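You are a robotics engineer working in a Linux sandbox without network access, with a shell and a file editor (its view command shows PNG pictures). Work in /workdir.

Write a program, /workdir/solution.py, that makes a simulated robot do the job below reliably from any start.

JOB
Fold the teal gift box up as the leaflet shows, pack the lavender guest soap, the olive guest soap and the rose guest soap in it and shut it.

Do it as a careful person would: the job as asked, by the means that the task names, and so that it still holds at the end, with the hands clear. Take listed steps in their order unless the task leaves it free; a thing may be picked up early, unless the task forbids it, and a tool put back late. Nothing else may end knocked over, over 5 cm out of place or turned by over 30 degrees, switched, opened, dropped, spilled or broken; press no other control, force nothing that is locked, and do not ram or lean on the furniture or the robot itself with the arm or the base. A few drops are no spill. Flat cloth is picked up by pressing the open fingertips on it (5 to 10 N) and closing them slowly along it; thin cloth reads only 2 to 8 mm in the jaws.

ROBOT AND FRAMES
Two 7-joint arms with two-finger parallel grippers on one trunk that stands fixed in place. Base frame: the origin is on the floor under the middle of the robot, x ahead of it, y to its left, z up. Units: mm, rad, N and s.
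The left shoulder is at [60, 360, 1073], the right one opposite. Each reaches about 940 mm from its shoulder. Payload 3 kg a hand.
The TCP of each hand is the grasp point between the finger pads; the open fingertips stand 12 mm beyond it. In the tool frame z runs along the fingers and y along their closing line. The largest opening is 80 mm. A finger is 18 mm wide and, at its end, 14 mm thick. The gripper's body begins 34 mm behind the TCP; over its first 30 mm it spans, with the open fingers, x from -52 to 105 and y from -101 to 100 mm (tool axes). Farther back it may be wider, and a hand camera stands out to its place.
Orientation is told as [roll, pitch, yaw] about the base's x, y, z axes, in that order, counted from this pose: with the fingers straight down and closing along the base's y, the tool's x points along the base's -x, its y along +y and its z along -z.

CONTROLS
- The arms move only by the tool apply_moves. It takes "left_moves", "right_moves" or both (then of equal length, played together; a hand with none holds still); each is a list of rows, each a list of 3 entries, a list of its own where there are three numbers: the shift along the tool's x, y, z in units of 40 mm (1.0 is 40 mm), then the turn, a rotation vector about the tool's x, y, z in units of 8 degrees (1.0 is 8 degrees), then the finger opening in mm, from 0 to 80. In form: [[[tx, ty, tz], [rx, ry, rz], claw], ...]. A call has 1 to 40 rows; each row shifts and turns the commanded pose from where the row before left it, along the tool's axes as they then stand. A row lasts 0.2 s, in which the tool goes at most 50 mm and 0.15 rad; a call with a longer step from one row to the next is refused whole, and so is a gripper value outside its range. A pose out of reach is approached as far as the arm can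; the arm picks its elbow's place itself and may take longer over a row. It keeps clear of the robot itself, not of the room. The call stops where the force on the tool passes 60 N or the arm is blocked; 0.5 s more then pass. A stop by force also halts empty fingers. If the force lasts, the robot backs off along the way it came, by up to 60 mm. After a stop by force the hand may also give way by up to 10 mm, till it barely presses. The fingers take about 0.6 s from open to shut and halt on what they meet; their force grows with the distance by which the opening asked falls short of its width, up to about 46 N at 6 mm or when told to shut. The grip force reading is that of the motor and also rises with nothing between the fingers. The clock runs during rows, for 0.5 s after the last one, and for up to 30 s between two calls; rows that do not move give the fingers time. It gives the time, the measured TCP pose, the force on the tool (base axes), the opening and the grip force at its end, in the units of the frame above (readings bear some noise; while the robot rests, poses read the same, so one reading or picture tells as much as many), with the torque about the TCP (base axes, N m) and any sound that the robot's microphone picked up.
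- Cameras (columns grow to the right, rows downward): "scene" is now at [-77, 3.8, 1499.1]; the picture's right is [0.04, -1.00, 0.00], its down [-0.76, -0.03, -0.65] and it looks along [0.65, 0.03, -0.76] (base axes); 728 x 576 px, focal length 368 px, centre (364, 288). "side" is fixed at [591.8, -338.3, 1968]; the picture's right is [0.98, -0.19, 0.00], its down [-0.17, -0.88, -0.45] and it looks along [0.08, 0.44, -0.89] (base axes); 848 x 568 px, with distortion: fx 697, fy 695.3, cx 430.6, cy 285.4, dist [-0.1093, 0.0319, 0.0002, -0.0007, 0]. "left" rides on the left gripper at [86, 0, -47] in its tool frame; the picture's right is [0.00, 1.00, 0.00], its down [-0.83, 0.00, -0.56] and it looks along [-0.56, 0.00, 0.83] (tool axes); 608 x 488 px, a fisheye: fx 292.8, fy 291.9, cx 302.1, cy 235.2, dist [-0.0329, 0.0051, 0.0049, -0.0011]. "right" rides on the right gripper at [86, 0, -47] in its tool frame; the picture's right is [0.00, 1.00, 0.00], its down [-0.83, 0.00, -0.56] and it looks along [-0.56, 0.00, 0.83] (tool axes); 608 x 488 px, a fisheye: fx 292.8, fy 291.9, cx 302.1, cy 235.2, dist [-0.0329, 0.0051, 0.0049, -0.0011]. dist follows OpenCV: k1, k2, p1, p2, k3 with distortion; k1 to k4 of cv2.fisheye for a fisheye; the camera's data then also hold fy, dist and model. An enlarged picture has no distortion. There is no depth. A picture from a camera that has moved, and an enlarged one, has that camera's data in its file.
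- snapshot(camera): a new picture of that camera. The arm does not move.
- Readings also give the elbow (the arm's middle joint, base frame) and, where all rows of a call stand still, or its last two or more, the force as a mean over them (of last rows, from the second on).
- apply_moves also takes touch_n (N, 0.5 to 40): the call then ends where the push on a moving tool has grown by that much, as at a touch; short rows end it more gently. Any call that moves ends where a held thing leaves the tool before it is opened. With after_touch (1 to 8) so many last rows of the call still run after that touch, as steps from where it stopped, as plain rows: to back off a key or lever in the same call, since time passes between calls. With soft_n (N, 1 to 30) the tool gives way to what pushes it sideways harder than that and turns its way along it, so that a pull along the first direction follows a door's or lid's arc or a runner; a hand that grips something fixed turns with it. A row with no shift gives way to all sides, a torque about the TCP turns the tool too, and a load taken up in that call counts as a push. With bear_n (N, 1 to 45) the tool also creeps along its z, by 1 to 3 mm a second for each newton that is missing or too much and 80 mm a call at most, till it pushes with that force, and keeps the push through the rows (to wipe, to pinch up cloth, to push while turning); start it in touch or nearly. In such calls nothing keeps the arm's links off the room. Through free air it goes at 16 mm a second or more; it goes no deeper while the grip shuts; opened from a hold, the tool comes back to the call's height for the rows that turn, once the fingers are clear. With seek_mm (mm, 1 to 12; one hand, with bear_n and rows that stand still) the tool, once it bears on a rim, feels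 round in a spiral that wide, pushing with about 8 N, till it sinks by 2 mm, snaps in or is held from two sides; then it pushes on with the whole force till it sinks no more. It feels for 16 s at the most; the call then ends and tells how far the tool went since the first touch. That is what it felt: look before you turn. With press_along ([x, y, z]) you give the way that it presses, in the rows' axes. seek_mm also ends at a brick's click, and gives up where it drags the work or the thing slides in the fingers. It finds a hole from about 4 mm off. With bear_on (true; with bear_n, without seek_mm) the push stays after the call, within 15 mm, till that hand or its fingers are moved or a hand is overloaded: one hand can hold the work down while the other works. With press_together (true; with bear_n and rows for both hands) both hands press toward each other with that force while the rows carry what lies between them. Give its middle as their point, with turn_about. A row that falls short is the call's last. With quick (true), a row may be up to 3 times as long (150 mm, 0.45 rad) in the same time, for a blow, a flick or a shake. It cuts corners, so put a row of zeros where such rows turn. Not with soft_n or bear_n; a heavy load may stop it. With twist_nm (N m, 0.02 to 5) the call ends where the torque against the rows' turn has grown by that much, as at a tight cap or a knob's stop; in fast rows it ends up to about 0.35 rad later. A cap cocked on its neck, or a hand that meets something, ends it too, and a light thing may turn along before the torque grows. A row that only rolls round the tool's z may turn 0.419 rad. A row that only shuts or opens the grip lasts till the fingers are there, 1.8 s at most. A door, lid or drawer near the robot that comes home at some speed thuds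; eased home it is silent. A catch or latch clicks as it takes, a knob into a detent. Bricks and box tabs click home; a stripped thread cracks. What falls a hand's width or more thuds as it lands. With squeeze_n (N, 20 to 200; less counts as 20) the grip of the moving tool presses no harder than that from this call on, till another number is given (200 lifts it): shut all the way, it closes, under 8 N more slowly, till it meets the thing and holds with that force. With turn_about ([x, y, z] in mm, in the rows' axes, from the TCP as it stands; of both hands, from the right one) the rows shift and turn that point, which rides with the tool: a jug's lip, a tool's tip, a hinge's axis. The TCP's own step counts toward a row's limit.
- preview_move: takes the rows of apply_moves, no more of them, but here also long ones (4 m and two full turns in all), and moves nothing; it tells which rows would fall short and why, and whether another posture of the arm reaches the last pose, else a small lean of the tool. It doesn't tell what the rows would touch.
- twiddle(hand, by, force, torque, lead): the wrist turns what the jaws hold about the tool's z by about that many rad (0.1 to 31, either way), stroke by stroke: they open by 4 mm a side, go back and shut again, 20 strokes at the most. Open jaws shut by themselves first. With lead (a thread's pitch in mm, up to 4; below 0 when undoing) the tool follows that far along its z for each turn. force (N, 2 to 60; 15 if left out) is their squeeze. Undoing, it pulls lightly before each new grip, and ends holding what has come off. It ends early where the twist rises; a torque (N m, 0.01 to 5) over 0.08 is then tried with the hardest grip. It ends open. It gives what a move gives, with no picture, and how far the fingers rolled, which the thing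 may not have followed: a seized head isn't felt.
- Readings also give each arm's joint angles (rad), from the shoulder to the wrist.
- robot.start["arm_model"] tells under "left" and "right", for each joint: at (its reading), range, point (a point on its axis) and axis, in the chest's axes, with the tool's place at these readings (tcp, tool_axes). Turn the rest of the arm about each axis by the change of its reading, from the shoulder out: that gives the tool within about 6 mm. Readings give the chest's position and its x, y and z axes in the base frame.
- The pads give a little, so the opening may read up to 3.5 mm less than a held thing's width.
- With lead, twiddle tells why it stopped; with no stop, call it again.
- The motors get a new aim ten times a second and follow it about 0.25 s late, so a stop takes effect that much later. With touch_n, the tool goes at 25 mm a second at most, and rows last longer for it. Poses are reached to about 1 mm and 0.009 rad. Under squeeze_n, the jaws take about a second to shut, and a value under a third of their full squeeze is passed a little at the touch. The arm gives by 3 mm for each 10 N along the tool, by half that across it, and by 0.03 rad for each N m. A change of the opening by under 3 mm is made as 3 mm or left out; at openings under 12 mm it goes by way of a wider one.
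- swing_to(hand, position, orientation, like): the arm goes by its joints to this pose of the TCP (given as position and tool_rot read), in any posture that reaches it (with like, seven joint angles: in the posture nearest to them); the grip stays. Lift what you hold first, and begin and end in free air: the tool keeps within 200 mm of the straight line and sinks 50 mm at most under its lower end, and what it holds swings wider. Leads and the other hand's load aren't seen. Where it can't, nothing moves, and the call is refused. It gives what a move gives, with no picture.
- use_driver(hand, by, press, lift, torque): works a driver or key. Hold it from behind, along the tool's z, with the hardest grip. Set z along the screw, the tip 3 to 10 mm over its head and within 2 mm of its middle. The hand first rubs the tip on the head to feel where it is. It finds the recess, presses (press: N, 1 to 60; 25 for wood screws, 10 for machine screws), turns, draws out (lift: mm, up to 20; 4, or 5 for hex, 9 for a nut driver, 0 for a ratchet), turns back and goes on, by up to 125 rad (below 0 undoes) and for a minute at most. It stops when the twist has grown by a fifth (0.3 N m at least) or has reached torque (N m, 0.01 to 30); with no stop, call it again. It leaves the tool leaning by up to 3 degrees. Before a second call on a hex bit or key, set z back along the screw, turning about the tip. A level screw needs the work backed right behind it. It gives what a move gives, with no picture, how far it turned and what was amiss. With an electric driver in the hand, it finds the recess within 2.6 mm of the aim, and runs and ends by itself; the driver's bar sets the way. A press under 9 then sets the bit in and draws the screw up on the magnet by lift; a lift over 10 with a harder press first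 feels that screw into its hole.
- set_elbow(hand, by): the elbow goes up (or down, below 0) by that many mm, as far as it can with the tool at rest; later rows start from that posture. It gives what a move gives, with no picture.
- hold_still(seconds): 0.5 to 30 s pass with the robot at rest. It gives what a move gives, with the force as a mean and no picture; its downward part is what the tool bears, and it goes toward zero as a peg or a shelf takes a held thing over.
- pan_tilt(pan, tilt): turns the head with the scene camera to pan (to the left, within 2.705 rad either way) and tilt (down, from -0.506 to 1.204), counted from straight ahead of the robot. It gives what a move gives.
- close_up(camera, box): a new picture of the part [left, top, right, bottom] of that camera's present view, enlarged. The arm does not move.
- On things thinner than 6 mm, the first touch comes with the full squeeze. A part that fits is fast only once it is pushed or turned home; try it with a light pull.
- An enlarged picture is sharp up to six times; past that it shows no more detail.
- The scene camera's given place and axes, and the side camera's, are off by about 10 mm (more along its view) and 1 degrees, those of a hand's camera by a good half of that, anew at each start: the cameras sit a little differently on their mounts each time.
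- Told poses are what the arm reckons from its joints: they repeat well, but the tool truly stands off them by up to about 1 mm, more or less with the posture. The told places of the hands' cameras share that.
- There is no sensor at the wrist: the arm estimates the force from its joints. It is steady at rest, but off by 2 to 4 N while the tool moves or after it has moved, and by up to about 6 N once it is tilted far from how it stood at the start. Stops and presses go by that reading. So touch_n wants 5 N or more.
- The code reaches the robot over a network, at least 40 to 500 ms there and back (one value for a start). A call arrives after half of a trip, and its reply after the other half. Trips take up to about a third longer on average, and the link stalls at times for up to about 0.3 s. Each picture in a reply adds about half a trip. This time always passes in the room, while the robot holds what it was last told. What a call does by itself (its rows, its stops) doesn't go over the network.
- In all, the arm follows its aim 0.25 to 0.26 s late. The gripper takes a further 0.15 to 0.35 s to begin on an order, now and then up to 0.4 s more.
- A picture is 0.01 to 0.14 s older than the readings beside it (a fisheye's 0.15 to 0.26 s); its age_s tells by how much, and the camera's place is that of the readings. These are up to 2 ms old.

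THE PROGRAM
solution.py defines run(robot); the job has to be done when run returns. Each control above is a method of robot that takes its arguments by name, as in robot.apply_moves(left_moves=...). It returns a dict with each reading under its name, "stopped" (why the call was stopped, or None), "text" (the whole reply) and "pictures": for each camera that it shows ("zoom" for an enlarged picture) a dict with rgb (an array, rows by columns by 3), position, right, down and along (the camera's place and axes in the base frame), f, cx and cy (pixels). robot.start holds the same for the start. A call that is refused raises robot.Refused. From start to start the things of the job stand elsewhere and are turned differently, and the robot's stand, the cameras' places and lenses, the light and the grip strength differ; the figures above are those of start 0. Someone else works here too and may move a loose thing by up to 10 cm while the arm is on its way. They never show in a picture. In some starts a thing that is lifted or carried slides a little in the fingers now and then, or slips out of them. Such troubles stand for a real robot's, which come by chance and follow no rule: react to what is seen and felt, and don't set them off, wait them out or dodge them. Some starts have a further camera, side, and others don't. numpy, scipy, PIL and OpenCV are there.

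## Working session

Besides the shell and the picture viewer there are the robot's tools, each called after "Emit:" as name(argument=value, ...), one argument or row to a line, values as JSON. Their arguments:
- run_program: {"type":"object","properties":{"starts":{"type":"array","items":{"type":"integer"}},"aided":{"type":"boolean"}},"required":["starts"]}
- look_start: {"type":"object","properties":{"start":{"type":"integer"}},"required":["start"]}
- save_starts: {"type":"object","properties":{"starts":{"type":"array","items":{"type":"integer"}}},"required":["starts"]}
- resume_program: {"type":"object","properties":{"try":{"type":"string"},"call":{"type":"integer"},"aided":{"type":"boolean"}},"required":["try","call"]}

Start 0 reads:
clock: 0.0
left_position: [536.8, 309.7, 1040.9]
left_tool_rot: [0.0, 0.002, 0.002]
left_ft_force: [0.0, 0.0, 0.0]
left_moment: [0.0, 0.0, 0.0]
left_gripper_width: 80.0
left_grasp_force: 0.0
left_joint angles: [0.028, -0.168, 0.075, 2.34, 0.016, 0.969, 0.094]
left_elbow: [88.1, 353.0, 1398.0]
right_position: [419.9, -577.2, 1063.0]
right_tool_rot: [-0.002, -0.002, 0.002]
right_ft_force: [0.0, 0.0, 0.0]
right_moment: [0.0, 0.0, 0.0]
right_gripper_width: 80.0
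right_grasp_force: 0.0
right_joint angles: [-0.546, -0.377, 0.003, 2.491, 0.002, 1.026, -0.545]
right_elbow: [26.2, -338.9, 1397.0]
chest position: [0.1, -0.1, 1073.1]
chest axes: [[1.0, 0.0, 0.0], [0.0, 1.0, 0.0], [0.0, 0.0, 1.0]]
head pan, tilt: [0.044, 0.866]
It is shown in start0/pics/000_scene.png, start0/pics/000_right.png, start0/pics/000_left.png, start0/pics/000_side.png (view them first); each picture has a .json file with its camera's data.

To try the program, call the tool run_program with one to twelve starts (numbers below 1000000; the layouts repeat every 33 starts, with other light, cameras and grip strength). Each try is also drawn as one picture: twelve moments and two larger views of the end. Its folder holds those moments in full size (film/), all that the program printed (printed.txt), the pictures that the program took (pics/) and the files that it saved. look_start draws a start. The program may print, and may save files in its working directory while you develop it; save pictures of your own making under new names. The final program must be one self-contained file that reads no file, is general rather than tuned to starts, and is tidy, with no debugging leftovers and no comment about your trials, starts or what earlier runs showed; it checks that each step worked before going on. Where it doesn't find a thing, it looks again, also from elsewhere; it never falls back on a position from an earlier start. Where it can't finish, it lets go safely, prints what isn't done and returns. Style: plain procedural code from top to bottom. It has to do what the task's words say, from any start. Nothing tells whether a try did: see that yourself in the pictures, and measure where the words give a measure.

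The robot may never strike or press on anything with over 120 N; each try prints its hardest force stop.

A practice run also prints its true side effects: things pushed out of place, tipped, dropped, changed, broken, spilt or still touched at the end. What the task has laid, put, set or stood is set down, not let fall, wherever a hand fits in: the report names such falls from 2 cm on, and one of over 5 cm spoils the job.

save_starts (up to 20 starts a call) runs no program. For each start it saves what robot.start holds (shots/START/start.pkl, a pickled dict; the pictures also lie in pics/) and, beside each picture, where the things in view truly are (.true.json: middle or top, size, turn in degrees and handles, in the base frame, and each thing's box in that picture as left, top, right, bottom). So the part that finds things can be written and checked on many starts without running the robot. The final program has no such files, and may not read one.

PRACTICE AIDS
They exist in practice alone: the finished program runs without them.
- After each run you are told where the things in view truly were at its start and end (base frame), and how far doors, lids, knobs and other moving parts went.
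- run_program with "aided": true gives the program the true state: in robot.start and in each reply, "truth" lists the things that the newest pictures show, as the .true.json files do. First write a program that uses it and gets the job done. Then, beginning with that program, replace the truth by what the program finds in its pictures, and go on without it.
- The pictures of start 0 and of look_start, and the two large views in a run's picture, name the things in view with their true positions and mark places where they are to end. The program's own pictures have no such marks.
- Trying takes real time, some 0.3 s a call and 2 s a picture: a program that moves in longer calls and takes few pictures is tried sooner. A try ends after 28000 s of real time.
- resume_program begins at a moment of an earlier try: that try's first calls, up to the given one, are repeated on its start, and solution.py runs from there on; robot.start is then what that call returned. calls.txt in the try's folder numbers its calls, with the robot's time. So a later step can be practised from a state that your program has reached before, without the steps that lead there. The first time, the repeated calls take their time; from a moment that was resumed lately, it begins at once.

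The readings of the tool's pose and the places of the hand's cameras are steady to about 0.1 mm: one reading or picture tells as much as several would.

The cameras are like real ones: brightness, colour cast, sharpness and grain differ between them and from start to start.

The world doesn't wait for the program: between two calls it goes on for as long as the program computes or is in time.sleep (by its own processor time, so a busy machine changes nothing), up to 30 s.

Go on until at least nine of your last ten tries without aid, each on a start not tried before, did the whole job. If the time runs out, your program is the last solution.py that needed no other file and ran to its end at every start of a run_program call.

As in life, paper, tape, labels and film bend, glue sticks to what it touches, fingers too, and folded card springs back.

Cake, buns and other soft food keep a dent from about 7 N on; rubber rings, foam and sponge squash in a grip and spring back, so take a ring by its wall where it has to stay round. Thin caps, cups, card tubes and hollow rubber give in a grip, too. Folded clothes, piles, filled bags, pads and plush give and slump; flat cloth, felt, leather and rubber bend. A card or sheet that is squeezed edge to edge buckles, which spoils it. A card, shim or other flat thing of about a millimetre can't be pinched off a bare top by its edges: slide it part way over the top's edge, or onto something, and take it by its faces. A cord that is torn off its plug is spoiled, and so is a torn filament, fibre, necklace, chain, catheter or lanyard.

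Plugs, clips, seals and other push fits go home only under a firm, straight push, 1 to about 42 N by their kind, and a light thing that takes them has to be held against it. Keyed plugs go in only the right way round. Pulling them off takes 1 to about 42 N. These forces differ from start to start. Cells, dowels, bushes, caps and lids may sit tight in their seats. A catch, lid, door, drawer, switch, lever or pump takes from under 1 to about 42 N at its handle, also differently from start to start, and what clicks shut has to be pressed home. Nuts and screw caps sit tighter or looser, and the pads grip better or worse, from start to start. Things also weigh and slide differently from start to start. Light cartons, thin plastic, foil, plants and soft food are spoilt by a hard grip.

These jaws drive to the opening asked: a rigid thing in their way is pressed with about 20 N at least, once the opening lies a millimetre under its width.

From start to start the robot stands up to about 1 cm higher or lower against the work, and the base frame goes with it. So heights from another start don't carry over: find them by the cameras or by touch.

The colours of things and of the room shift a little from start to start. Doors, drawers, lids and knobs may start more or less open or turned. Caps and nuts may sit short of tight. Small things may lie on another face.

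```bash
cd /workdir; ls -laR . | head -50; for f in start0/pics/*.json; do echo $f; cat $f; echo; done; nproc; free -g; python3 -c "import cv2, scipy, numpy; print(cv2.__version__, scipy.__version__, numpy.__version__)"
```

```text
.:
total 16
drwxr-xr-x  4 agent agent 4096 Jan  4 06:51 .
drwxr-xr-x 22 root  root  4096 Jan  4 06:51 ..
drwxr-xr-x  2 agent agent 4096 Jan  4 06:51 pics
drwxr-xr-x  3 agent agent 4096 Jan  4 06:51 start0

./pics:
total 8
drwxr-xr-x 2 agent agent 4096 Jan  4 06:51 .
drwxr-xr-x 4 agent agent 4096 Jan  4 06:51 ..

./start0:
total 12
drwxr-xr-x 3 agent agent 4096 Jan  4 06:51 .
drwxr-xr-x 4 agent agent 4096 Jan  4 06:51 ..
drwxr-xr-x 2 agent agent 4096 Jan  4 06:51 pics

./start0/pics:
total 2228
drwxr-xr-x 2 agent agent   4096 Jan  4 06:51 .
drwxr-xr-x 3 agent agent   4096 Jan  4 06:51 ..
-rw-r--r-- 1 agent agent    267 Jan  1  1970 000_left.json
-rw-r--r-- 1 agent agent 407259 Jan  1  1970 000_left.png
-rw-r--r-- 1 agent agent    268 Jan  1  1970 000_right.json
-rw-r--r-- 1 agent agent 464810 Jan  1  1970 000_right.png
-rw-r--r-- 1 agent agent    193 Jan  1  1970 000_scene.json
-rw-r--r-- 1 agent agent 669593 Jan  1  1970 000_scene.png
-rw-r--r-- 1 agent agent    275 Jan  1  1970 000_side.json
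-rw-r--r-- 1 agent agent 707702 Jan  1  1970 000_side.png
start0/pics/000_left.json
{"position": [452.0, 309.9, 1088.6], "right": [0.0, 1.0, 0.0006], "down": [0.8276, -0.0004, 0.5613], "along": [0.5613, 0.0005, -0.8276], "f": 292.8, "cx": 302.1, "cy": 235.2, "fy": 291.9, "dist": [-0.0329, 0.0051, 0.0049, -0.0011], "model": "fisheye", "age_s": 0.228}
start0/pics/000_right.json
{"position": [334.5, -576.1, 1110.2], "right": [0.0005, 1.0, -0.0009], "down": [0.8253, 0.0, 0.5647], "along": [0.5647, -0.001, -0.8253], "f": 292.8, "cx": 302.1, "cy": 235.2, "fy": 291.9, "dist": [-0.0329, 0.0051, 0.0049, -0.0011], "model": "fisheye", "age_s": 0.238}
start0/pics/000_scene.json
{"position": [-77.0, 3.8, 1499.1], "right": [0.0433, -0.9991, 0.0], "down": [-0.7612, -0.033, -0.6477], "along": [0.6471, 0.0281, -0.7619], "f": 367.6, "cx": 364.0, "cy": 288.0, "age_s": 0.087}
start0/pics/000_side.json
{"position": [591.8, -338.3, 1968.0], "right": [0.9823, -0.1873, 0.0], "down": [-0.1671, -0.8762, -0.4521], "along": [0.0847, 0.4441, -0.892], "f": 697.0, "cx": 430.6, "cy": 285.4, "fy": 695.3, "dist": [-0.1093, 0.0319, 0.0002, -0.0007, 0], "model": "radial", "age_s": 0.079}
2
               total        used        free      shared  buff/cache   available
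Mem:               3           0           3           0           0           3
Swap:              0           0           0
4.12.0 1.16.1 2.3.5
```

View /workdir/start0/pics/000_scene.png

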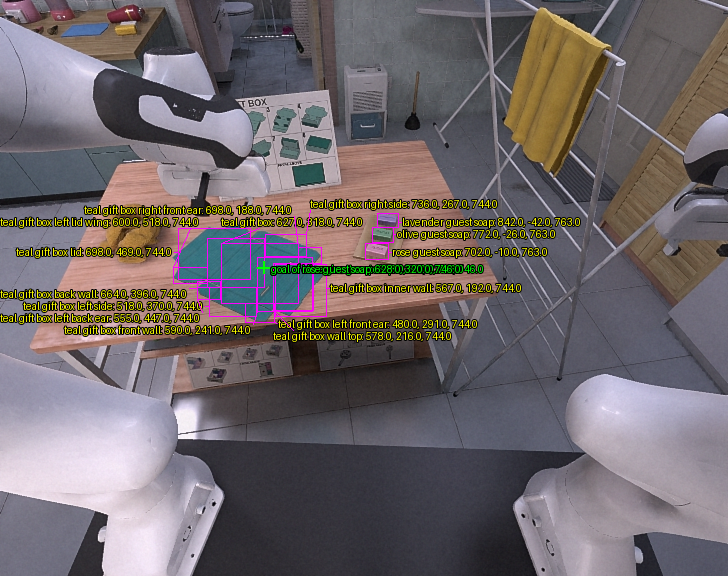

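View /workdir/start0/pics/000_right.png

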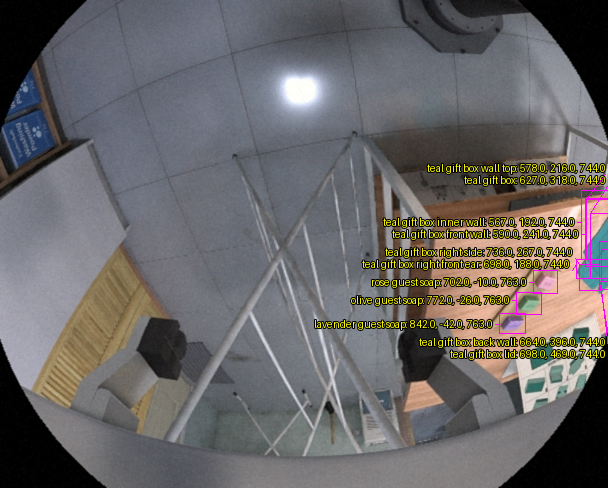

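View /workdir/start0/pics/000_left.png

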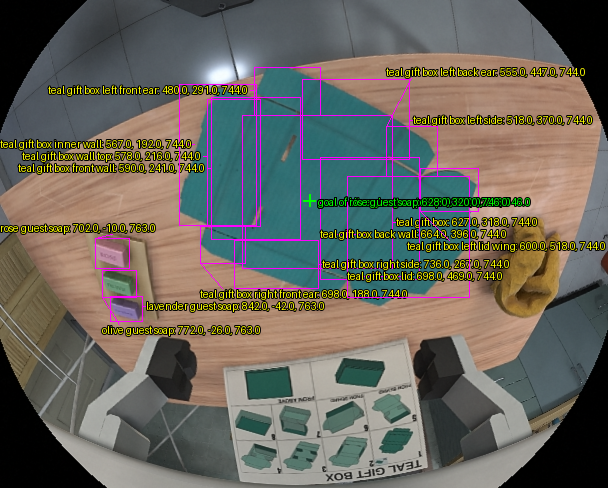

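View /workdir/start0/pics/000_side.png

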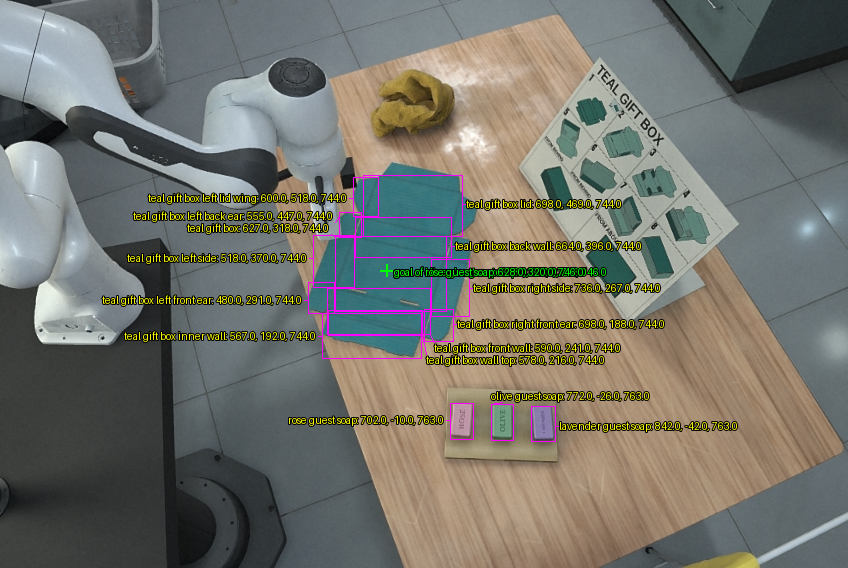

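Emit:
save_starts(
  starts=[0,1,2,3,4,5,6,7,8,9,10,11,12,13,14,15,16,17,18,19],
)

```text
shots/0: start.pkl, pics/000_scene.true.json, pics/000_right.true.json, pics/000_left.true.json, pics/000_side.true.json
shots/1: start.pkl, pics/000_scene.true.json, pics/000_right.true.json, pics/000_left.true.json, pics/000_side.true.json
shots/2: start.pkl, pics/000_scene.true.json, pics/000_right.true.json, pics/000_left.true.json, pics/000_side.true.json
shots/3: start.pkl, pics/000_scene.true.json, pics/000_right.true.json, pics/000_left.true.json, pics/000_side.true.json
shots/4: start.pkl, pics/000_scene.true.json, pics/000_right.true.json, pics/000_left.true.json, pics/000_side.true.json
shots/5: start.pkl, pics/000_scene.true.json, pics/000_right.true.json, pics/000_left.true.json, pics/000_side.true.json
shots/6: start.pkl, pics/000_scene.true.json, pics/000_right.true.json, pics/000_left.true.json, pics/000_side.true.json
shots/7: start.pkl, pics/000_scene.true.json, pics/000_right.true.json, pics/000_left.true.json, pics/000_side.true.json
shots/8: start.pkl, pics/000_scene.true.json, pics/000_right.true.json, pics/000_left.true.json, pics/000_side.true.json
shots/9: start.pkl, pics/000_scene.true.json, pics/000_right.true.json, pics/000_left.true.json, pics/000_side.true.json
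shots/10: start.pkl, pics/000_scene.true.json, pics/000_right.true.json, pics/000_left.true.json, pics/000_side.true.json
shots/11: start.pkl, pics/000_scene.true.json, pics/000_right.true.json, pics/000_left.true.json, pics/000_side.true.json
shots/12: start.pkl, pics/000_scene.true.json, pics/000_right.true.json, pics/000_left.true.json, pics/000_side.true.json
shots/13: start.pkl, pics/000_scene.true.json, pics/000_right.true.json, pics/000_left.true.json, pics/000_side.true.json
shots/14: start.pkl, pics/000_scene.true.json, pics/000_right.true.json, pics/000_left.true.json, pics/000_side.true.json
shots/15: start.pkl, pics/000_scene.true.json, pics/000_right.true.json, pics/000_left.true.json, pics/000_side.true.json
shots/16: start.pkl, pics/000_scene.true.json, pics/000_right.true.json, pics/000_left.true.json, pics/000_side.true.json
shots/17: start.pkl, pics/000_scene.true.json, pics/000_right.true.json, pics/000_left.true.json, pics/000_side.true.json
shots/18: start.pkl, pics/000_scene.true.json, pics/000_right.true.json, pics/000_left.true.json, pics/000_side.true.json
shots/19: start.pkl, pics/000_scene.true.json, pics/000_right.true.json, pics/000_left.true.json, pics/000_side.true.json
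```

```bash
cd /workdir; ls -R shots | head -40; cat shots/0/pics/*side*.true.json
```

```text
shots:
0
1
10
11
12
13
14
15
16
17
18
19
2
3
4
5
6
7
8
9

shots/0:
pics
start.pkl

shots/0/pics:
000_left.json
000_left.png
000_left.true.json
000_right.json
000_right.png
000_right.true.json
000_scene.json
000_scene.png
000_scene.true.json
000_side.json
000_side.png
000_side.true.json

{"time_s": 0.0, "things": [{"name": "teal gift box", "centre": [627.0, 318.0, 744.0], "size": [193.0, 123.0, 3.0], "yaw": -25.0, "tilt": 0, "foot_top_z": [743.0, 746.0], "box": [335, 236, 446, 311]}, {"name": "lavender guest soap", "centre": [842.0, -42.0, 763.0], "size": [60.0, 36.0, 21.0], "yaw": 80.0, "tilt": 0, "foot_top_z": [753.0, 774.0], "box": [531, 406, 555, 441]}, {"name": "teal gift box inside", "top": [628.0, 320.0, 746.0], "size": [166.0, 86.0], "yaw": -25.0}, {"name": "olive guest soap", "centre": [772.0, -26.0, 763.0], "size": [60.0, 36.0, 21.0], "yaw": 77.0, "tilt": 0, "foot_top_z": [753.0, 774.0], "box": [491, 404, 513, 440]}, {"name": "rose guest soap", "centre": [702.0, -10.0, 763.0], "size": [60.0, 36.0, 21.0], "yaw": 74.0, "tilt": 0, "foot_top_z": [753.0, 774.0], "box": [450, 403, 473, 439]}, {"name": "teal gift box left front ear", "centre": [480.0, 291.0, 744.0], "handles": [[479.0, 267.0, 744.0]], "moves": "turns", "axis": [-0.9, 0.43, 0.0], "pivot": [492.0, 318.0, 744.0], "now": -0.0, "shut_open": [90.0, 0.0], "box": [308, 282, 334, 313]}, {"name": "teal gift box left side", "centre": [518.0, 370.0, 744.0], "moves": "turns", "axis": [0.43, 0.9, 0.0], "pivot": [540.0, 360.0, 744.0], "now": 0.0, "shut_open": [90.0, 0.0], "box": [313, 235, 354, 287]}, {"name": "teal gift box front wall", "centre": [590.0, 241.0, 744.0], "moves": "turns", "axis": [-0.9, 0.43, 0.0], "pivot":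 [600.0, 263.0, 744.0], "now": -0.0, "shut_open": [90.0, 0.0], "box": [327, 288, 430, 334]}, {"name": "teal gift box wall top", "centre": [578.0, 216.0, 744.0], "moves": "turns", "axis": [-0.9, 0.43, 0.0], "pivot": [580.0, 220.0, 744.0], "now": -0.0, "shut_open": [90.0, 0.0], "box": [328, 310, 422, 335]}, {"name": "teal gift box inner wall", "centre": [567.0, 192.0, 744.0], "handles": [[560.0, 178.0, 744.0]], "moves": "turns", "axis": [-0.9, 0.43, 0.0], "pivot": [577.0, 213.0, 744.0], "now": -0.0, "shut_open": [90.0, 0.0], "box": [322, 313, 421, 358]}, {"name": "teal gift box left back ear", "centre": [555.0, 447.0, 744.0], "handles": [[572.0, 462.0, 744.0]], "moves": "turns", "axis": [0.9, -0.43, 0.0], "pivot": [542.0, 423.0, 744.0], "now": 0.0, "shut_open": [90.0, 0.0], "box": [339, 212, 361, 237]}, {"name": "teal gift box back wall", "centre": [664.0, 396.0, 744.0], "moves": "turns", "axis": [0.9, -0.43, 0.0], "pivot": [653.0, 374.0, 744.0], "now": -0.0, "shut_open": [90.0, 0.0], "box": [355, 217, 451, 257]}, {"name": "teal gift box right front ear", "centre": [698.0, 188.0, 744.0], "handles": [[684.0, 169.0, 744.0]], "moves": "turns", "axis": [-0.9, 0.43, 0.0], "pivot": [711.0, 214.0, 744.0], "now": -0.0, "shut_open": [90.0, 0.0], "box": [424, 309, 453, 341]}, {"name": "teal gift box right side", "centre": [736.0, 267.0, 744.0], "moves": "turns", "axis": [-0.43, -0.9, 0.0], "pivot": [714.0, 277.0, 744.0], "now": 0.0, "shut_open": [90.0, 0.0], "box": [431, 259, 469, 316]}, {"name": "teal gift box left lid wing", "centre": [600.0, 518.0, 744.0], "handles": [[592.0, 535.0, 744.0]], "moves": "turns", "axis": [0.43, 0.9, 0.0], "pivot": [615.0, 508.0, 744.0], "now": 0.0, "shut_open": [90.0, 0.0], "box": [353, 177, 378, 216]}, {"name": "teal gift box lid", "centre": [698.0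, 469.0, 744.0], "moves": "turns", "axis": [0.9, -0.43, 0.0], "pivot": [674.0, 417.0, 744.0], "now": -0.0, "shut_open": [90.0, 0.0], "box": [363, 175, 462, 236]}]}
```

```bash
cd /workdir; cat > tools_truth.py <<'E'
import json,glob,sys
def truth(s):
    d={}
    for f in glob.glob(f'/workdir/shots/{s}/pics/*.true.json'):
        for t in json.load(open(f))['things']:
            t=dict(t); t.pop('box',None); d[t['name']]=t
    return d
E
python3 -c "
from tools_truth import *
for k,v in truth(0).items(): print(v)
for s in range(20):
    d=truth(s); b=d['teal gift box'] if 'teal gift box' in d else None
    print(s,[ (k,v['centre'],v['size'],v['yaw']) for k,v in d.items() if 'size' in v and 'centre' in v], len(d))
import pickle
p=pickle.load(open('shots/0/start.pkl','rb'))
for k,v in p.items():
    if k!='pictures': print(k,':',v)
print({k:list(v.keys()) for k,v in p['pictures'].items()})
"
python3 -c "
from PIL import Image
ims=[Image.open(f'/workdir/shots/{s}/pics/000_scene.png') for s in range(20)]
for k in range(0,20,6):
    W=Image.new('RGB',(728*3,576*2))
    for i,im in enumerate(ims[k:k+6]): W.paste(im,((i%3)*728,(i//3)*576))
    W.save(f'/workdir/pics/m{k}.png')
print([im.size for im in ims])
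"
```

```text
{'name': 'teal gift box', 'centre': [627.0, 318.0, 744.0], 'size': [193.0, 123.0, 3.0], 'yaw': -25.0, 'tilt': 0, 'foot_top_z': [743.0, 746.0]}
{'name': 'lavender guest soap', 'centre': [842.0, -42.0, 763.0], 'size': [60.0, 36.0, 21.0], 'yaw': 80.0, 'tilt': 0, 'foot_top_z': [753.0, 774.0]}
{'name': 'teal gift box inside', 'top': [628.0, 320.0, 746.0], 'size': [166.0, 86.0], 'yaw': -25.0}
{'name': 'olive guest soap', 'centre': [772.0, -26.0, 763.0], 'size': [60.0, 36.0, 21.0], 'yaw': 77.0, 'tilt': 0, 'foot_top_z': [753.0, 774.0]}
{'name': 'rose guest soap', 'centre': [702.0, -10.0, 763.0], 'size': [60.0, 36.0, 21.0], 'yaw': 74.0, 'tilt': 0, 'foot_top_z': [753.0, 774.0]}
{'name': 'teal gift box left front ear', 'centre': [480.0, 291.0, 744.0], 'handles': [[479.0, 267.0, 744.0]], 'moves': 'turns', 'axis': [-0.9, 0.43, 0.0], 'pivot': [492.0, 318.0, 744.0], 'now': -0.0, 'shut_open': [90.0, 0.0]}
{'name': 'teal gift box left side', 'centre': [518.0, 370.0, 744.0], 'moves': 'turns', 'axis': [0.43, 0.9, 0.0], 'pivot': [540.0, 360.0, 744.0], 'now': 0.0, 'shut_open': [90.0, 0.0]}
{'name': 'teal gift box front wall', 'centre': [590.0, 241.0, 744.0], 'moves': 'turns', 'axis': [-0.9, 0.43, 0.0], 'pivot': [600.0, 263.0, 744.0], 'now': -0.0, 'shut_open': [90.0, 0.0]}
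{'name': 'teal gift box wall top', 'centre': [578.0, 216.0, 744.0], 'moves': 'turns', 'axis': [-0.9, 0.43, 0.0], 'pivot': [580.0, 220.0, 744.0], 'now': -0.0, 'shut_open': [90.0, 0.0]}
{'name': 'teal gift box inner wall', 'centre': [567.0, 192.0, 744.0], 'handles': [[560.0, 178.0, 744.0]], 'moves': 'turns', 'axis': [-0.9, 0.43, 0.0], 'pivot': [577.0, 213.0, 744.0], 'now': -0.0, 'shut_open': [90.0, 0.0]}
{'name': 'teal gift box left back ear', 'centre': [555.0, 447.0, 744.0], 'handles': [[572.0, 462.0, 744.0]], 'moves': 'turns', 'axis': [0.9, -0.43, 0.0], 'pivot': [542.0, 423.0, 744.0], 'now': 0.0, 'shut_open': [90.0, 0.0]}
{'name': 'teal gift box back wall', 'centre': [664.0, 396.0, 744.0], 'moves': 'turns', 'axis': [0.9, -0.43, 0.0], 'pivot': [653.0, 374.0, 744.0], 'now': -0.0, 'shut_open': [90.0, 0.0]}
{'name': 'teal gift box right front ear', 'centre': [698.0, 188.0, 744.0], 'handles': [[684.0, 169.0, 744.0]], 'moves': 'turns', 'axis': [-0.9, 0.43, 0.0], 'pivot': [711.0, 214.0, 744.0], 'now': -0.0, 'shut_open': [90.0, 0.0]}
{'name': 'teal gift box right side', 'centre': [736.0, 267.0, 744.0], 'moves': 'turns', 'axis': [-0.43, -0.9, 0.0], 'pivot': [714.0, 277.0, 744.0], 'now': 0.0, 'shut_open': [90.0, 0.0]}
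{'name': 'teal gift box left lid wing', 'centre': [600.0, 518.0, 744.0], 'handles': [[592.0, 535.0, 744.0]], 'moves': 'turns', 'axis': [0.43, 0.9, 0.0], 'pivot': [615.0, 508.0, 744.0], 'now': 0.0, 'shut_open': [90.0, 0.0]}
{'name': 'teal gift box lid', 'centre': [698.0, 469.0, 744.0], 'moves': 'turns', 'axis': [0.9, -0.43, 0.0], 'pivot': [674.0, 417.0, 744.0], 'now': -0.0, 'shut_open': [90.0, 0.0]}
0 [('teal gift box', [627.0, 318.0, 744.0], [193.0, 123.0, 3.0], -25.0), ('lavender guest soap', [842.0, -42.0, 763.0], [60.0, 36.0, 21.0], 80.0), ('olive guest soap', [772.0, -26.0, 763.0], [60.0, 36.0, 21.0], 77.0), ('rose guest soap', [702.0, -10.0, 763.0], [60.0, 36.0, 21.0], 74.0)] 16
1 [('teal gift box', [531.0, 290.0, 748.0], [193.0, 123.0, 3.0], -78.0), ('lavender guest soap', [476.0, -48.0, 767.0], [60.0, 36.0, 21.0], -125.0), ('olive guest soap', [533.0, -92.0, 767.0], [60.0, 36.0, 21.0], -128.0), ('rose guest soap', [589.0, -136.0, 767.0], [60.0, 36.0, 21.0], -131.0)] 16
2 [('teal gift box', [520.0, 352.0, 737.0], [193.0, 123.0, 3.0], 23.0), ('lavender guest soap', [825.0, 20.0, 756.0], [60.0, 36.0, 21.0], 83.0), ('olive guest soap', [755.0, 32.0, 756.0], [60.0, 36.0, 21.0], 80.0), ('rose guest soap', [684.0, 44.0, 756.0], [60.0, 36.0, 21.0], 77.0)] 16
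3 [('teal gift box', [502.0, -53.0, 750.0], [193.0, 123.0, 3.0], -85.0), ('lavender guest soap', [589.0, -343.0, 769.0], [60.0, 36.0, 21.0], 93.0), ('olive guest soap', [517.0, -342.0, 769.0], [60.0, 36.0, 21.0], 90.0), ('rose guest soap', [445.0, -341.0, 769.0], [60.0, 36.0, 21.0], 87.0), ('soap drying board', [517.0, -342.0, 753.0], [130.0, 200.0, 10.0], 90.0)] 16
4 [('teal gift box', [683.0, 279.0, 736.0], [193.0, 123.0, 3.0], -175.0), ('lavender guest soap', [886.0, -60.0, 755.0], [60.0, 36.0, 21.0], 107.0), ('olive guest soap', [816.0, -77.0, 755.0], [60.0, 36.0, 21.0], 104.0), ('rose guest soap', [746.0, -95.0, 755.0], [60.0, 36.0, 21.0], 101.0), ('soap drying board', [816.0, -77.0, 740.0], [130.0, 200.0, 10.0], 104.0)] 16
5 [('teal gift box', [680.0, -30.0, 742.0], [193.0, 123.0, 3.0], 20.0), ('lavender guest soap', [507.0, -253.0, 761.0], [60.0, 36.0, 21.0], -102.0), ('olive guest soap', [576.0, -271.0, 761.0], [60.0, 36.0, 21.0], -105.0), ('rose guest soap', [646.0, -290.0, 761.0], [60.0, 36.0, 21.0], -108.0), ('soap drying board', [576.0, -271.0, 745.0], [130.0, 200.0, 10.0], -105.0)] 16
6 [('teal gift box', [673.0, 318.0, 746.0], [193.0, 123.0, 3.0], -162.0), ('lavender guest soap', [673.0, -58.0, 765.0], [60.0, 36.0, 21.0], -85.0), ('olive guest soap', [745.0, -55.0, 765.0], [60.0, 36.0, 21.0], -88.0), ('rose guest soap', [817.0, -52.0, 765.0], [60.0, 36.0, 21.0], -91.0), ('soap drying board', [745.0, -55.0, 749.0], [130.0, 200.0, 10.0], -88.0)] 16
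7 [('teal gift box', [696.0, 344.0, 750.0], [193.0, 123.0, 3.0], 43.0), ('lavender guest soap', [761.0, -45.0, 769.0], [60.0, 36.0, 21.0], 19.0), ('olive guest soap', [741.0, 25.0, 769.0], [60.0, 36.0, 21.0], 16.0), ('rose guest soap', [721.0, 94.0, 769.0], [60.0, 36.0, 21.0], 13.0)] 16
8 [('teal gift box', [684.0, 201.0, 751.0], [193.0, 123.0, 3.0], -4.0), ('lavender guest soap', [682.0, -241.0, 770.0], [60.0, 36.0, 21.0], -3.0), ('olive guest soap', [689.0, -169.0, 770.0], [60.0, 36.0, 21.0], -6.0), ('rose guest soap', [696.0, -97.0, 770.0], [60.0, 36.0, 21.0], -9.0), ('soap drying board', [689.0, -169.0, 754.0], [130.0, 200.0, 10.0], -6.0)] 16
9 [('teal gift box', [604.0, 285.0, 736.0], [193.0, 123.0, 3.0], 6.0), ('lavender guest soap', [695.0, 26.0, 755.0], [60.0, 36.0, 21.0], 136.0), ('olive guest soap', [643.0, -23.0, 755.0], [60.0, 36.0, 21.0], 133.0), ('rose guest soap', [590.0, -72.0, 755.0], [60.0, 36.0, 21.0], 130.0), ('soap drying board', [643.0, -23.0, 740.0], [130.0, 200.0, 10.0], 133.0)] 16
10 [('teal gift box', [583.0, 199.0, 743.0], [193.0, 123.0, 3.0], -34.0), ('lavender guest soap', [587.0, -118.0, 762.0], [60.0, 36.0, 21.0], 143.0), ('olive guest soap', [540.0, -173.0, 762.0], [60.0, 36.0, 21.0], 140.0), ('rose guest soap', [493.0, -228.0, 762.0], [60.0, 36.0, 21.0], 137.0), ('soap drying board', [540.0, -173.0, 746.0], [130.0, 200.0, 10.0], 140.0)] 16
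11 [('teal gift box', [645.0, 329.0, 739.0], [193.0, 123.0, 3.0], 47.0), ('lavender guest soap', [659.0, -68.0, 758.0], [60.0, 36.0, 21.0], -55.0), ('olive guest soap', [720.0, -30.0, 758.0], [60.0, 36.0, 21.0], -58.0), ('rose guest soap', [781.0, 9.0, 758.0], [60.0, 36.0, 21.0], -61.0), ('soap drying board', [720.0, -30.0, 743.0], [130.0, 200.0, 10.0], -58.0)] 16
12 [('teal gift box', [657.0, 175.0, 745.0], [193.0, 123.0, 3.0], 16.0), ('lavender guest soap', [870.0, -111.0, 764.0], [60.0, 36.0, 21.0], 108.0), ('olive guest soap', [801.0, -130.0, 764.0], [60.0, 36.0, 21.0], 105.0), ('rose guest soap', [731.0, -148.0, 764.0], [60.0, 36.0, 21.0], 102.0)] 16
13 [('teal gift box', [626.0, 175.0, 743.0], [193.0, 123.0, 3.0], -83.0), ('lavender guest soap', [749.0, -143.0, 762.0], [60.0, 36.0, 21.0], -19.0), ('olive guest soap', [776.0, -77.0, 762.0], [60.0, 36.0, 21.0], -22.0), ('rose guest soap', [803.0, -10.0, 762.0], [60.0, 36.0, 21.0], -25.0), ('soap drying board', [776.0, -77.0, 746.0], [130.0, 200.0, 10.0], -22.0)] 16
14 [('teal gift box', [600.0, -25.0, 742.0], [193.0, 123.0, 3.0], -34.0), ('lavender guest soap', [562.0, -360.0, 761.0], [60.0, 36.0, 21.0], -68.0), ('olive guest soap', [630.0, -336.0, 761.0], [60.0, 36.0, 21.0], -71.0), ('rose guest soap', [698.0, -313.0, 761.0], [60.0, 36.0, 21.0], -74.0), ('soap drying board', [630.0, -336.0, 746.0], [130.0, 200.0, 10.0], -71.0)] 16
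15 [('teal gift box', [561.0, 67.0, 746.0], [193.0, 123.0, 3.0], -127.0), ('lavender guest soap', [518.0, -186.0, 765.0], [60.0, 36.0, 21.0], -147.0), ('olive guest soap', [554.0, -249.0, 765.0], [60.0, 36.0, 21.0], -150.0), ('rose guest soap', [590.0, -311.0, 765.0], [60.0, 36.0, 21.0], -153.0), ('soap drying board', [554.0, -249.0, 749.0], [130.0, 200.0, 10.0], -150.0)] 16
16 [('teal gift box', [551.0, 91.0, 745.0], [193.0, 123.0, 3.0], 106.0), ('lavender guest soap', [546.0, -267.0, 764.0], [60.0, 36.0, 21.0], 70.0), ('olive guest soap', [480.0, -239.0, 764.0], [60.0, 36.0, 21.0], 67.0), ('rose guest soap', [414.0, -211.0, 764.0], [60.0, 36.0, 21.0], 64.0), ('soap drying board', [480.0, -239.0, 748.0], [130.0, 200.0, 10.0], 67.0)] 16
17 [('teal gift box', [552.0, 159.0, 736.0], [193.0, 123.0, 3.0], 18.0), ('lavender guest soap', [504.0, -148.0, 755.0], [60.0, 36.0, 21.0], -73.0), ('olive guest soap', [574.0, -131.0, 755.0], [60.0, 36.0, 21.0], -76.0), ('rose guest soap', [644.0, -114.0, 755.0], [60.0, 36.0, 21.0], -79.0)] 16
18 [('teal gift box', [519.0, 292.0, 750.0], [193.0, 123.0, 3.0], -7.0), ('lavender guest soap', [468.0, -38.0, 769.0], [60.0, 36.0, 21.0], -84.0), ('olive guest soap', [540.0, -35.0, 769.0], [60.0, 36.0, 21.0], -87.0), ('rose guest soap', [612.0, -31.0, 769.0], [60.0, 36.0, 21.0], -90.0), ('soap drying board', [540.0, -35.0, 753.0], [130.0, 200.0, 10.0], -87.0)] 16
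19 [('teal gift box', [578.0, 254.0, 747.0], [193.0, 123.0, 3.0], 20.0), ('lavender guest soap', [659.0, -68.0, 766.0], [60.0, 36.0, 21.0], -35.0), ('olive guest soap', [703.0, -11.0, 766.0], [60.0, 36.0, 21.0], -38.0), ('rose guest soap', [747.0, 46.0, 766.0], [60.0, 36.0, 21.0], -41.0), ('soap drying board', [703.0, -11.0, 750.0], [130.0, 200.0, 10.0], -38.0)] 16
stopped : None
text : clock: 0.0
left_position: [536.8, 309.7, 1040.9]
left_tool_rot: [0.0, 0.002, 0.002]
left_ft_force: [0.0, 0.0, 0.0]
left_moment: [0.0, 0.0, 0.0]
left_gripper_width: 80.0
left_grasp_force: 0.0
left_joint angles: [0.028, -0.168, 0.075, 2.34, 0.016, 0.969, 0.094]
left_elbow: [88.1, 353.0, 1398.0]
right_position: [419.9, -577.2, 1063.0]
right_tool_rot: [-0.002, -0.002, 0.002]
right_ft_force: [0.0, 0.0, 0.0]
right_moment: [0.0, 0.0, 0.0]
right_gripper_width: 80.0
right_grasp_force: 0.0
right_joint angles: [-0.546, -0.377, 0.003, 2.491, 0.002, 1.026, -0.545]
right_elbow: [26.2, -338.9, 1397.0]
chest position: [0.1, -0.1, 1073.1]
chest axes: [[1.0, 0.0, 0.0], [0.0, 1.0, 0.0], [0.0, 0.0, 1.0]]
head pan, tilt: [0.044, 0.866]
clock : 0.0
left_position : [536.8, 309.7, 1040.9]
left_tool_rot : [0.0, 0.002, 0.002]
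left_ft_force : [0.0, 0.0, 0.0]
left_moment : [0.0, 0.0, 0.0]
left_gripper_width : 80.0
left_grasp_force : 0.0
left_joint angles : [0.028, -0.168, 0.075, 2.34, 0.016, 0.969, 0.094]
left_elbow : [88.1, 353.0, 1398.0]
right_position : [419.9, -577.2, 1063.0]
right_tool_rot : [-0.002, -0.002, 0.002]
right_ft_force : [0.0, 0.0, 0.0]
right_moment : [0.0, 0.0, 0.0]
right_gripper_width : 80.0
right_grasp_force : 0.0
right_joint angles : [-0.546, -0.377, 0.003, 2.491, 0.002, 1.026, -0.545]
right_elbow : [26.2, -338.9, 1397.0]
chest position : [0.1, -0.1, 1073.1]
chest axes : [[1.0, 0.0, 0.0], [0.0, 1.0, 0.0], [0.0, 0.0, 1.0]]
head pan, tilt : [0.044, 0.866]
arm_model : {'left': {'at': [0.02758, -0.16668, 0.0754, 2.34118, 0.01571, 0.96848, 0.0946], 'range': [[-2.86234, 2.86234], [-1.72788, 1.72788], [-2.86234, 2.86234], [0.10472, 3.03687], [-2.86234, 2.86234], [-0.57596, 3.12414], [-3.64774, 2.07694]], 'point': [[60.0, 360.0, 0.0], [60.0, 360.0, 0.0], [7.6, 361.4, 311.6], [88.5, 353.0, 325.3], [449.7, 317.9, 175.1], [449.7, 317.9, 175.1], [537.1, 309.7, 67.9]], 'axis': [[0.0, 0.0, -1.0], [0.0275, 0.9996, 0.0], [0.1659, -0.0046, -0.9861], [0.1017, 0.9947, 0.0125], [-0.8195, 0.0767, 0.568], [0.0929, 0.9957, -0.0004], [0.0018, 0.0002, 1.0]], 'slides': [False, False, False, False, False, False, False], 'tcp': [536.9, 309.7, -32.1], 'tool_axes': [[-1.0, -0.0016, 0.0018], [-0.0016, 1.0, -0.0002], [-0.0018, -0.0002, -1.0]]}, 'right': {'at': [-0.54629, -0.37682, 0.00279, 2.48989, 0.00122, 1.02608, -0.54524], 'range': [[-2.86234, 2.86234], [-1.72788, 1.72788], [-2.86234, 2.86234], [0.10472, 3.03687], [-2.86234, 2.86234], [-0.57596, 3.12414], [-3.64774, 2.07694]], 'point': [[60.0, -360.0, 0.0], [60.0, -360.0, 0.0], [-39.3, -299.6, 293.8], [26.3, -339.3, 324.2], [344.2, -531.5, 196.7], [344.2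, -531.5, 196.7], [419.7, -577.2, 89.9]], 'axis': [[0.0, 0.0, 1.0], [0.5195, 0.8545, 0.0], [-0.3144, 0.1911, 0.9299], [0.5173, 0.8558, -0.001], [0.7327, -0.4435, -0.5161], [0.5178, 0.8555, 0.0], [0.002, -0.0012, -1.0]], 'slides': [False, False, False, False, False, False, False], 'tcp': [419.9, -577.3, -10.1], 'tool_axes': [[-1.0, -0.0009, -0.002], [-0.0009, 1.0, -0.0012], [0.002, -0.0012, -1.0]]}}
{'scene': ['position', 'right', 'down', 'along', 'f', 'cx', 'cy', 'age_s', 'rgb'], 'right': ['position', 'right', 'down', 'along', 'f', 'cx', 'cy', 'fy', 'dist', 'model', 'age_s', 'rgb'], 'left': ['position', 'right', 'down', 'along', 'f', 'cx', 'cy', 'fy', 'dist', 'model', 'age_s', 'rgb'], 'side': ['position', 'right', 'down', 'along', 'f', 'cx', 'cy', 'fy', 'dist', 'model', 'age_s', 'rgb']}
[(728, 576), (728, 576), (728, 576), (728, 576), (728, 576), (728, 576), (728, 576), (728, 576), (728, 576), (728, 576), (728, 576), (728, 576), (728, 576), (728, 576), (728, 576), (728, 576), (728, 576), (728, 576), (728, 576), (728, 576)]
```

View /workdir/pics/m0.png

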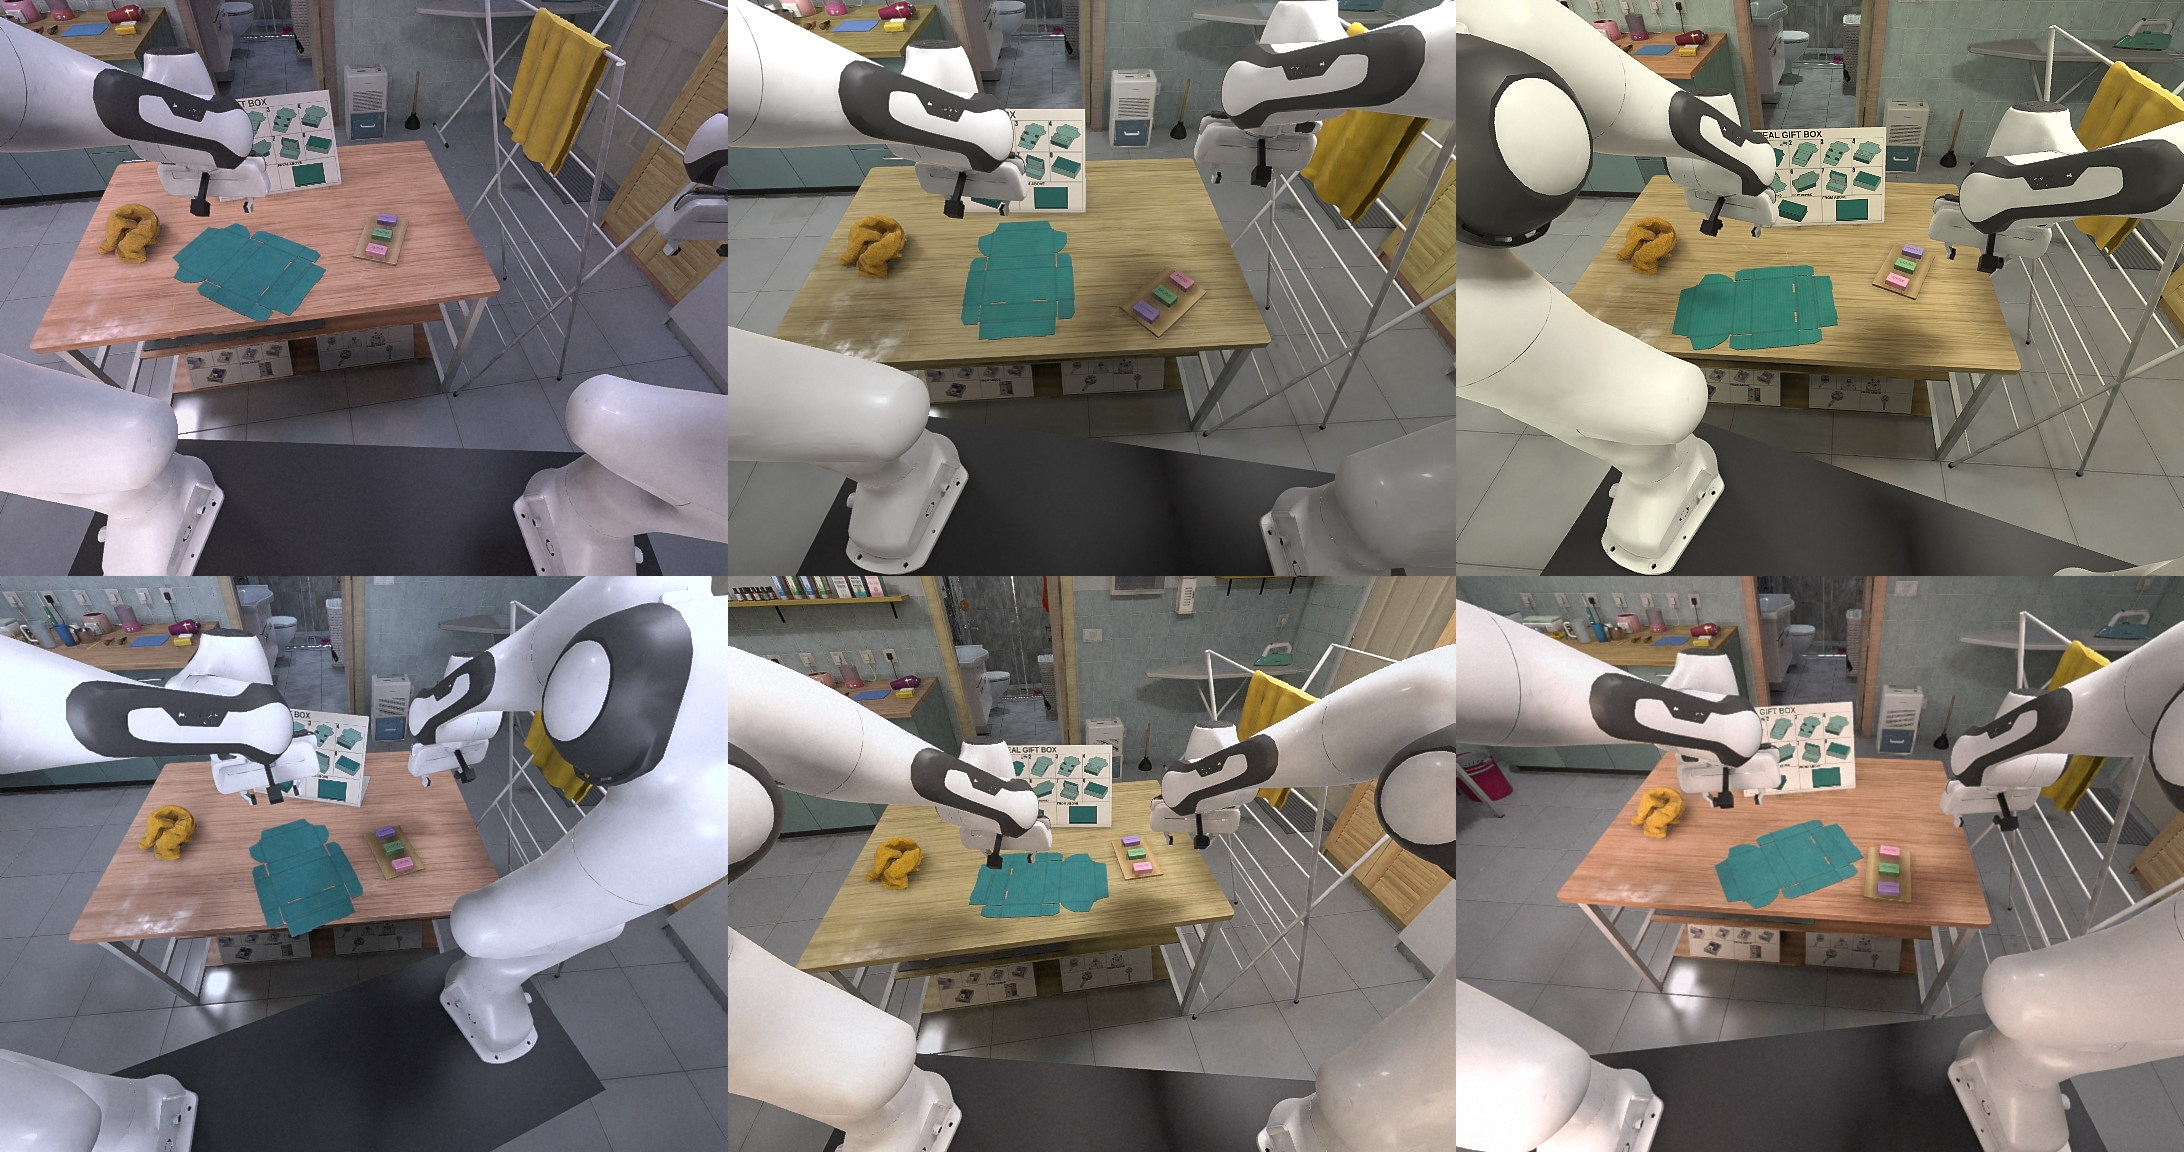

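```bash
cd /workdir; cat > solution.py <<'E'
import numpy as np
def run(robot):
    r = robot.close_up(camera="side", box=[510,50,750,330])
    print(r["text"])
    r = robot.close_up(camera="side", box=[290,150,490,370])
    r = robot.close_up(camera="left", box=[215,330,435,488])
    print({k:v for k,v in r["pictures"]["zoom"].items() if k!='rgb'}, r["pictures"]["zoom"]["rgb"].shape)
    r = robot.apply_moves(left_moves=[[[0,1,0],[0,0,0],80]]*8)
    print(r["text"]); print(r.keys()); print(r["pictures"].keys())
    r = robot.close_up(camera="scene", box=[205,85,350,205])
    r = robot.close_up(camera="scene", box=[210,90,280,160])
    r = robot.close_up(camera="scene", box=[265,90,345,165])
    r = robot.close_up(camera="scene", box=[160,210,340,330])
    print(r.get("truth"))
E
```

```text
(no output)
```

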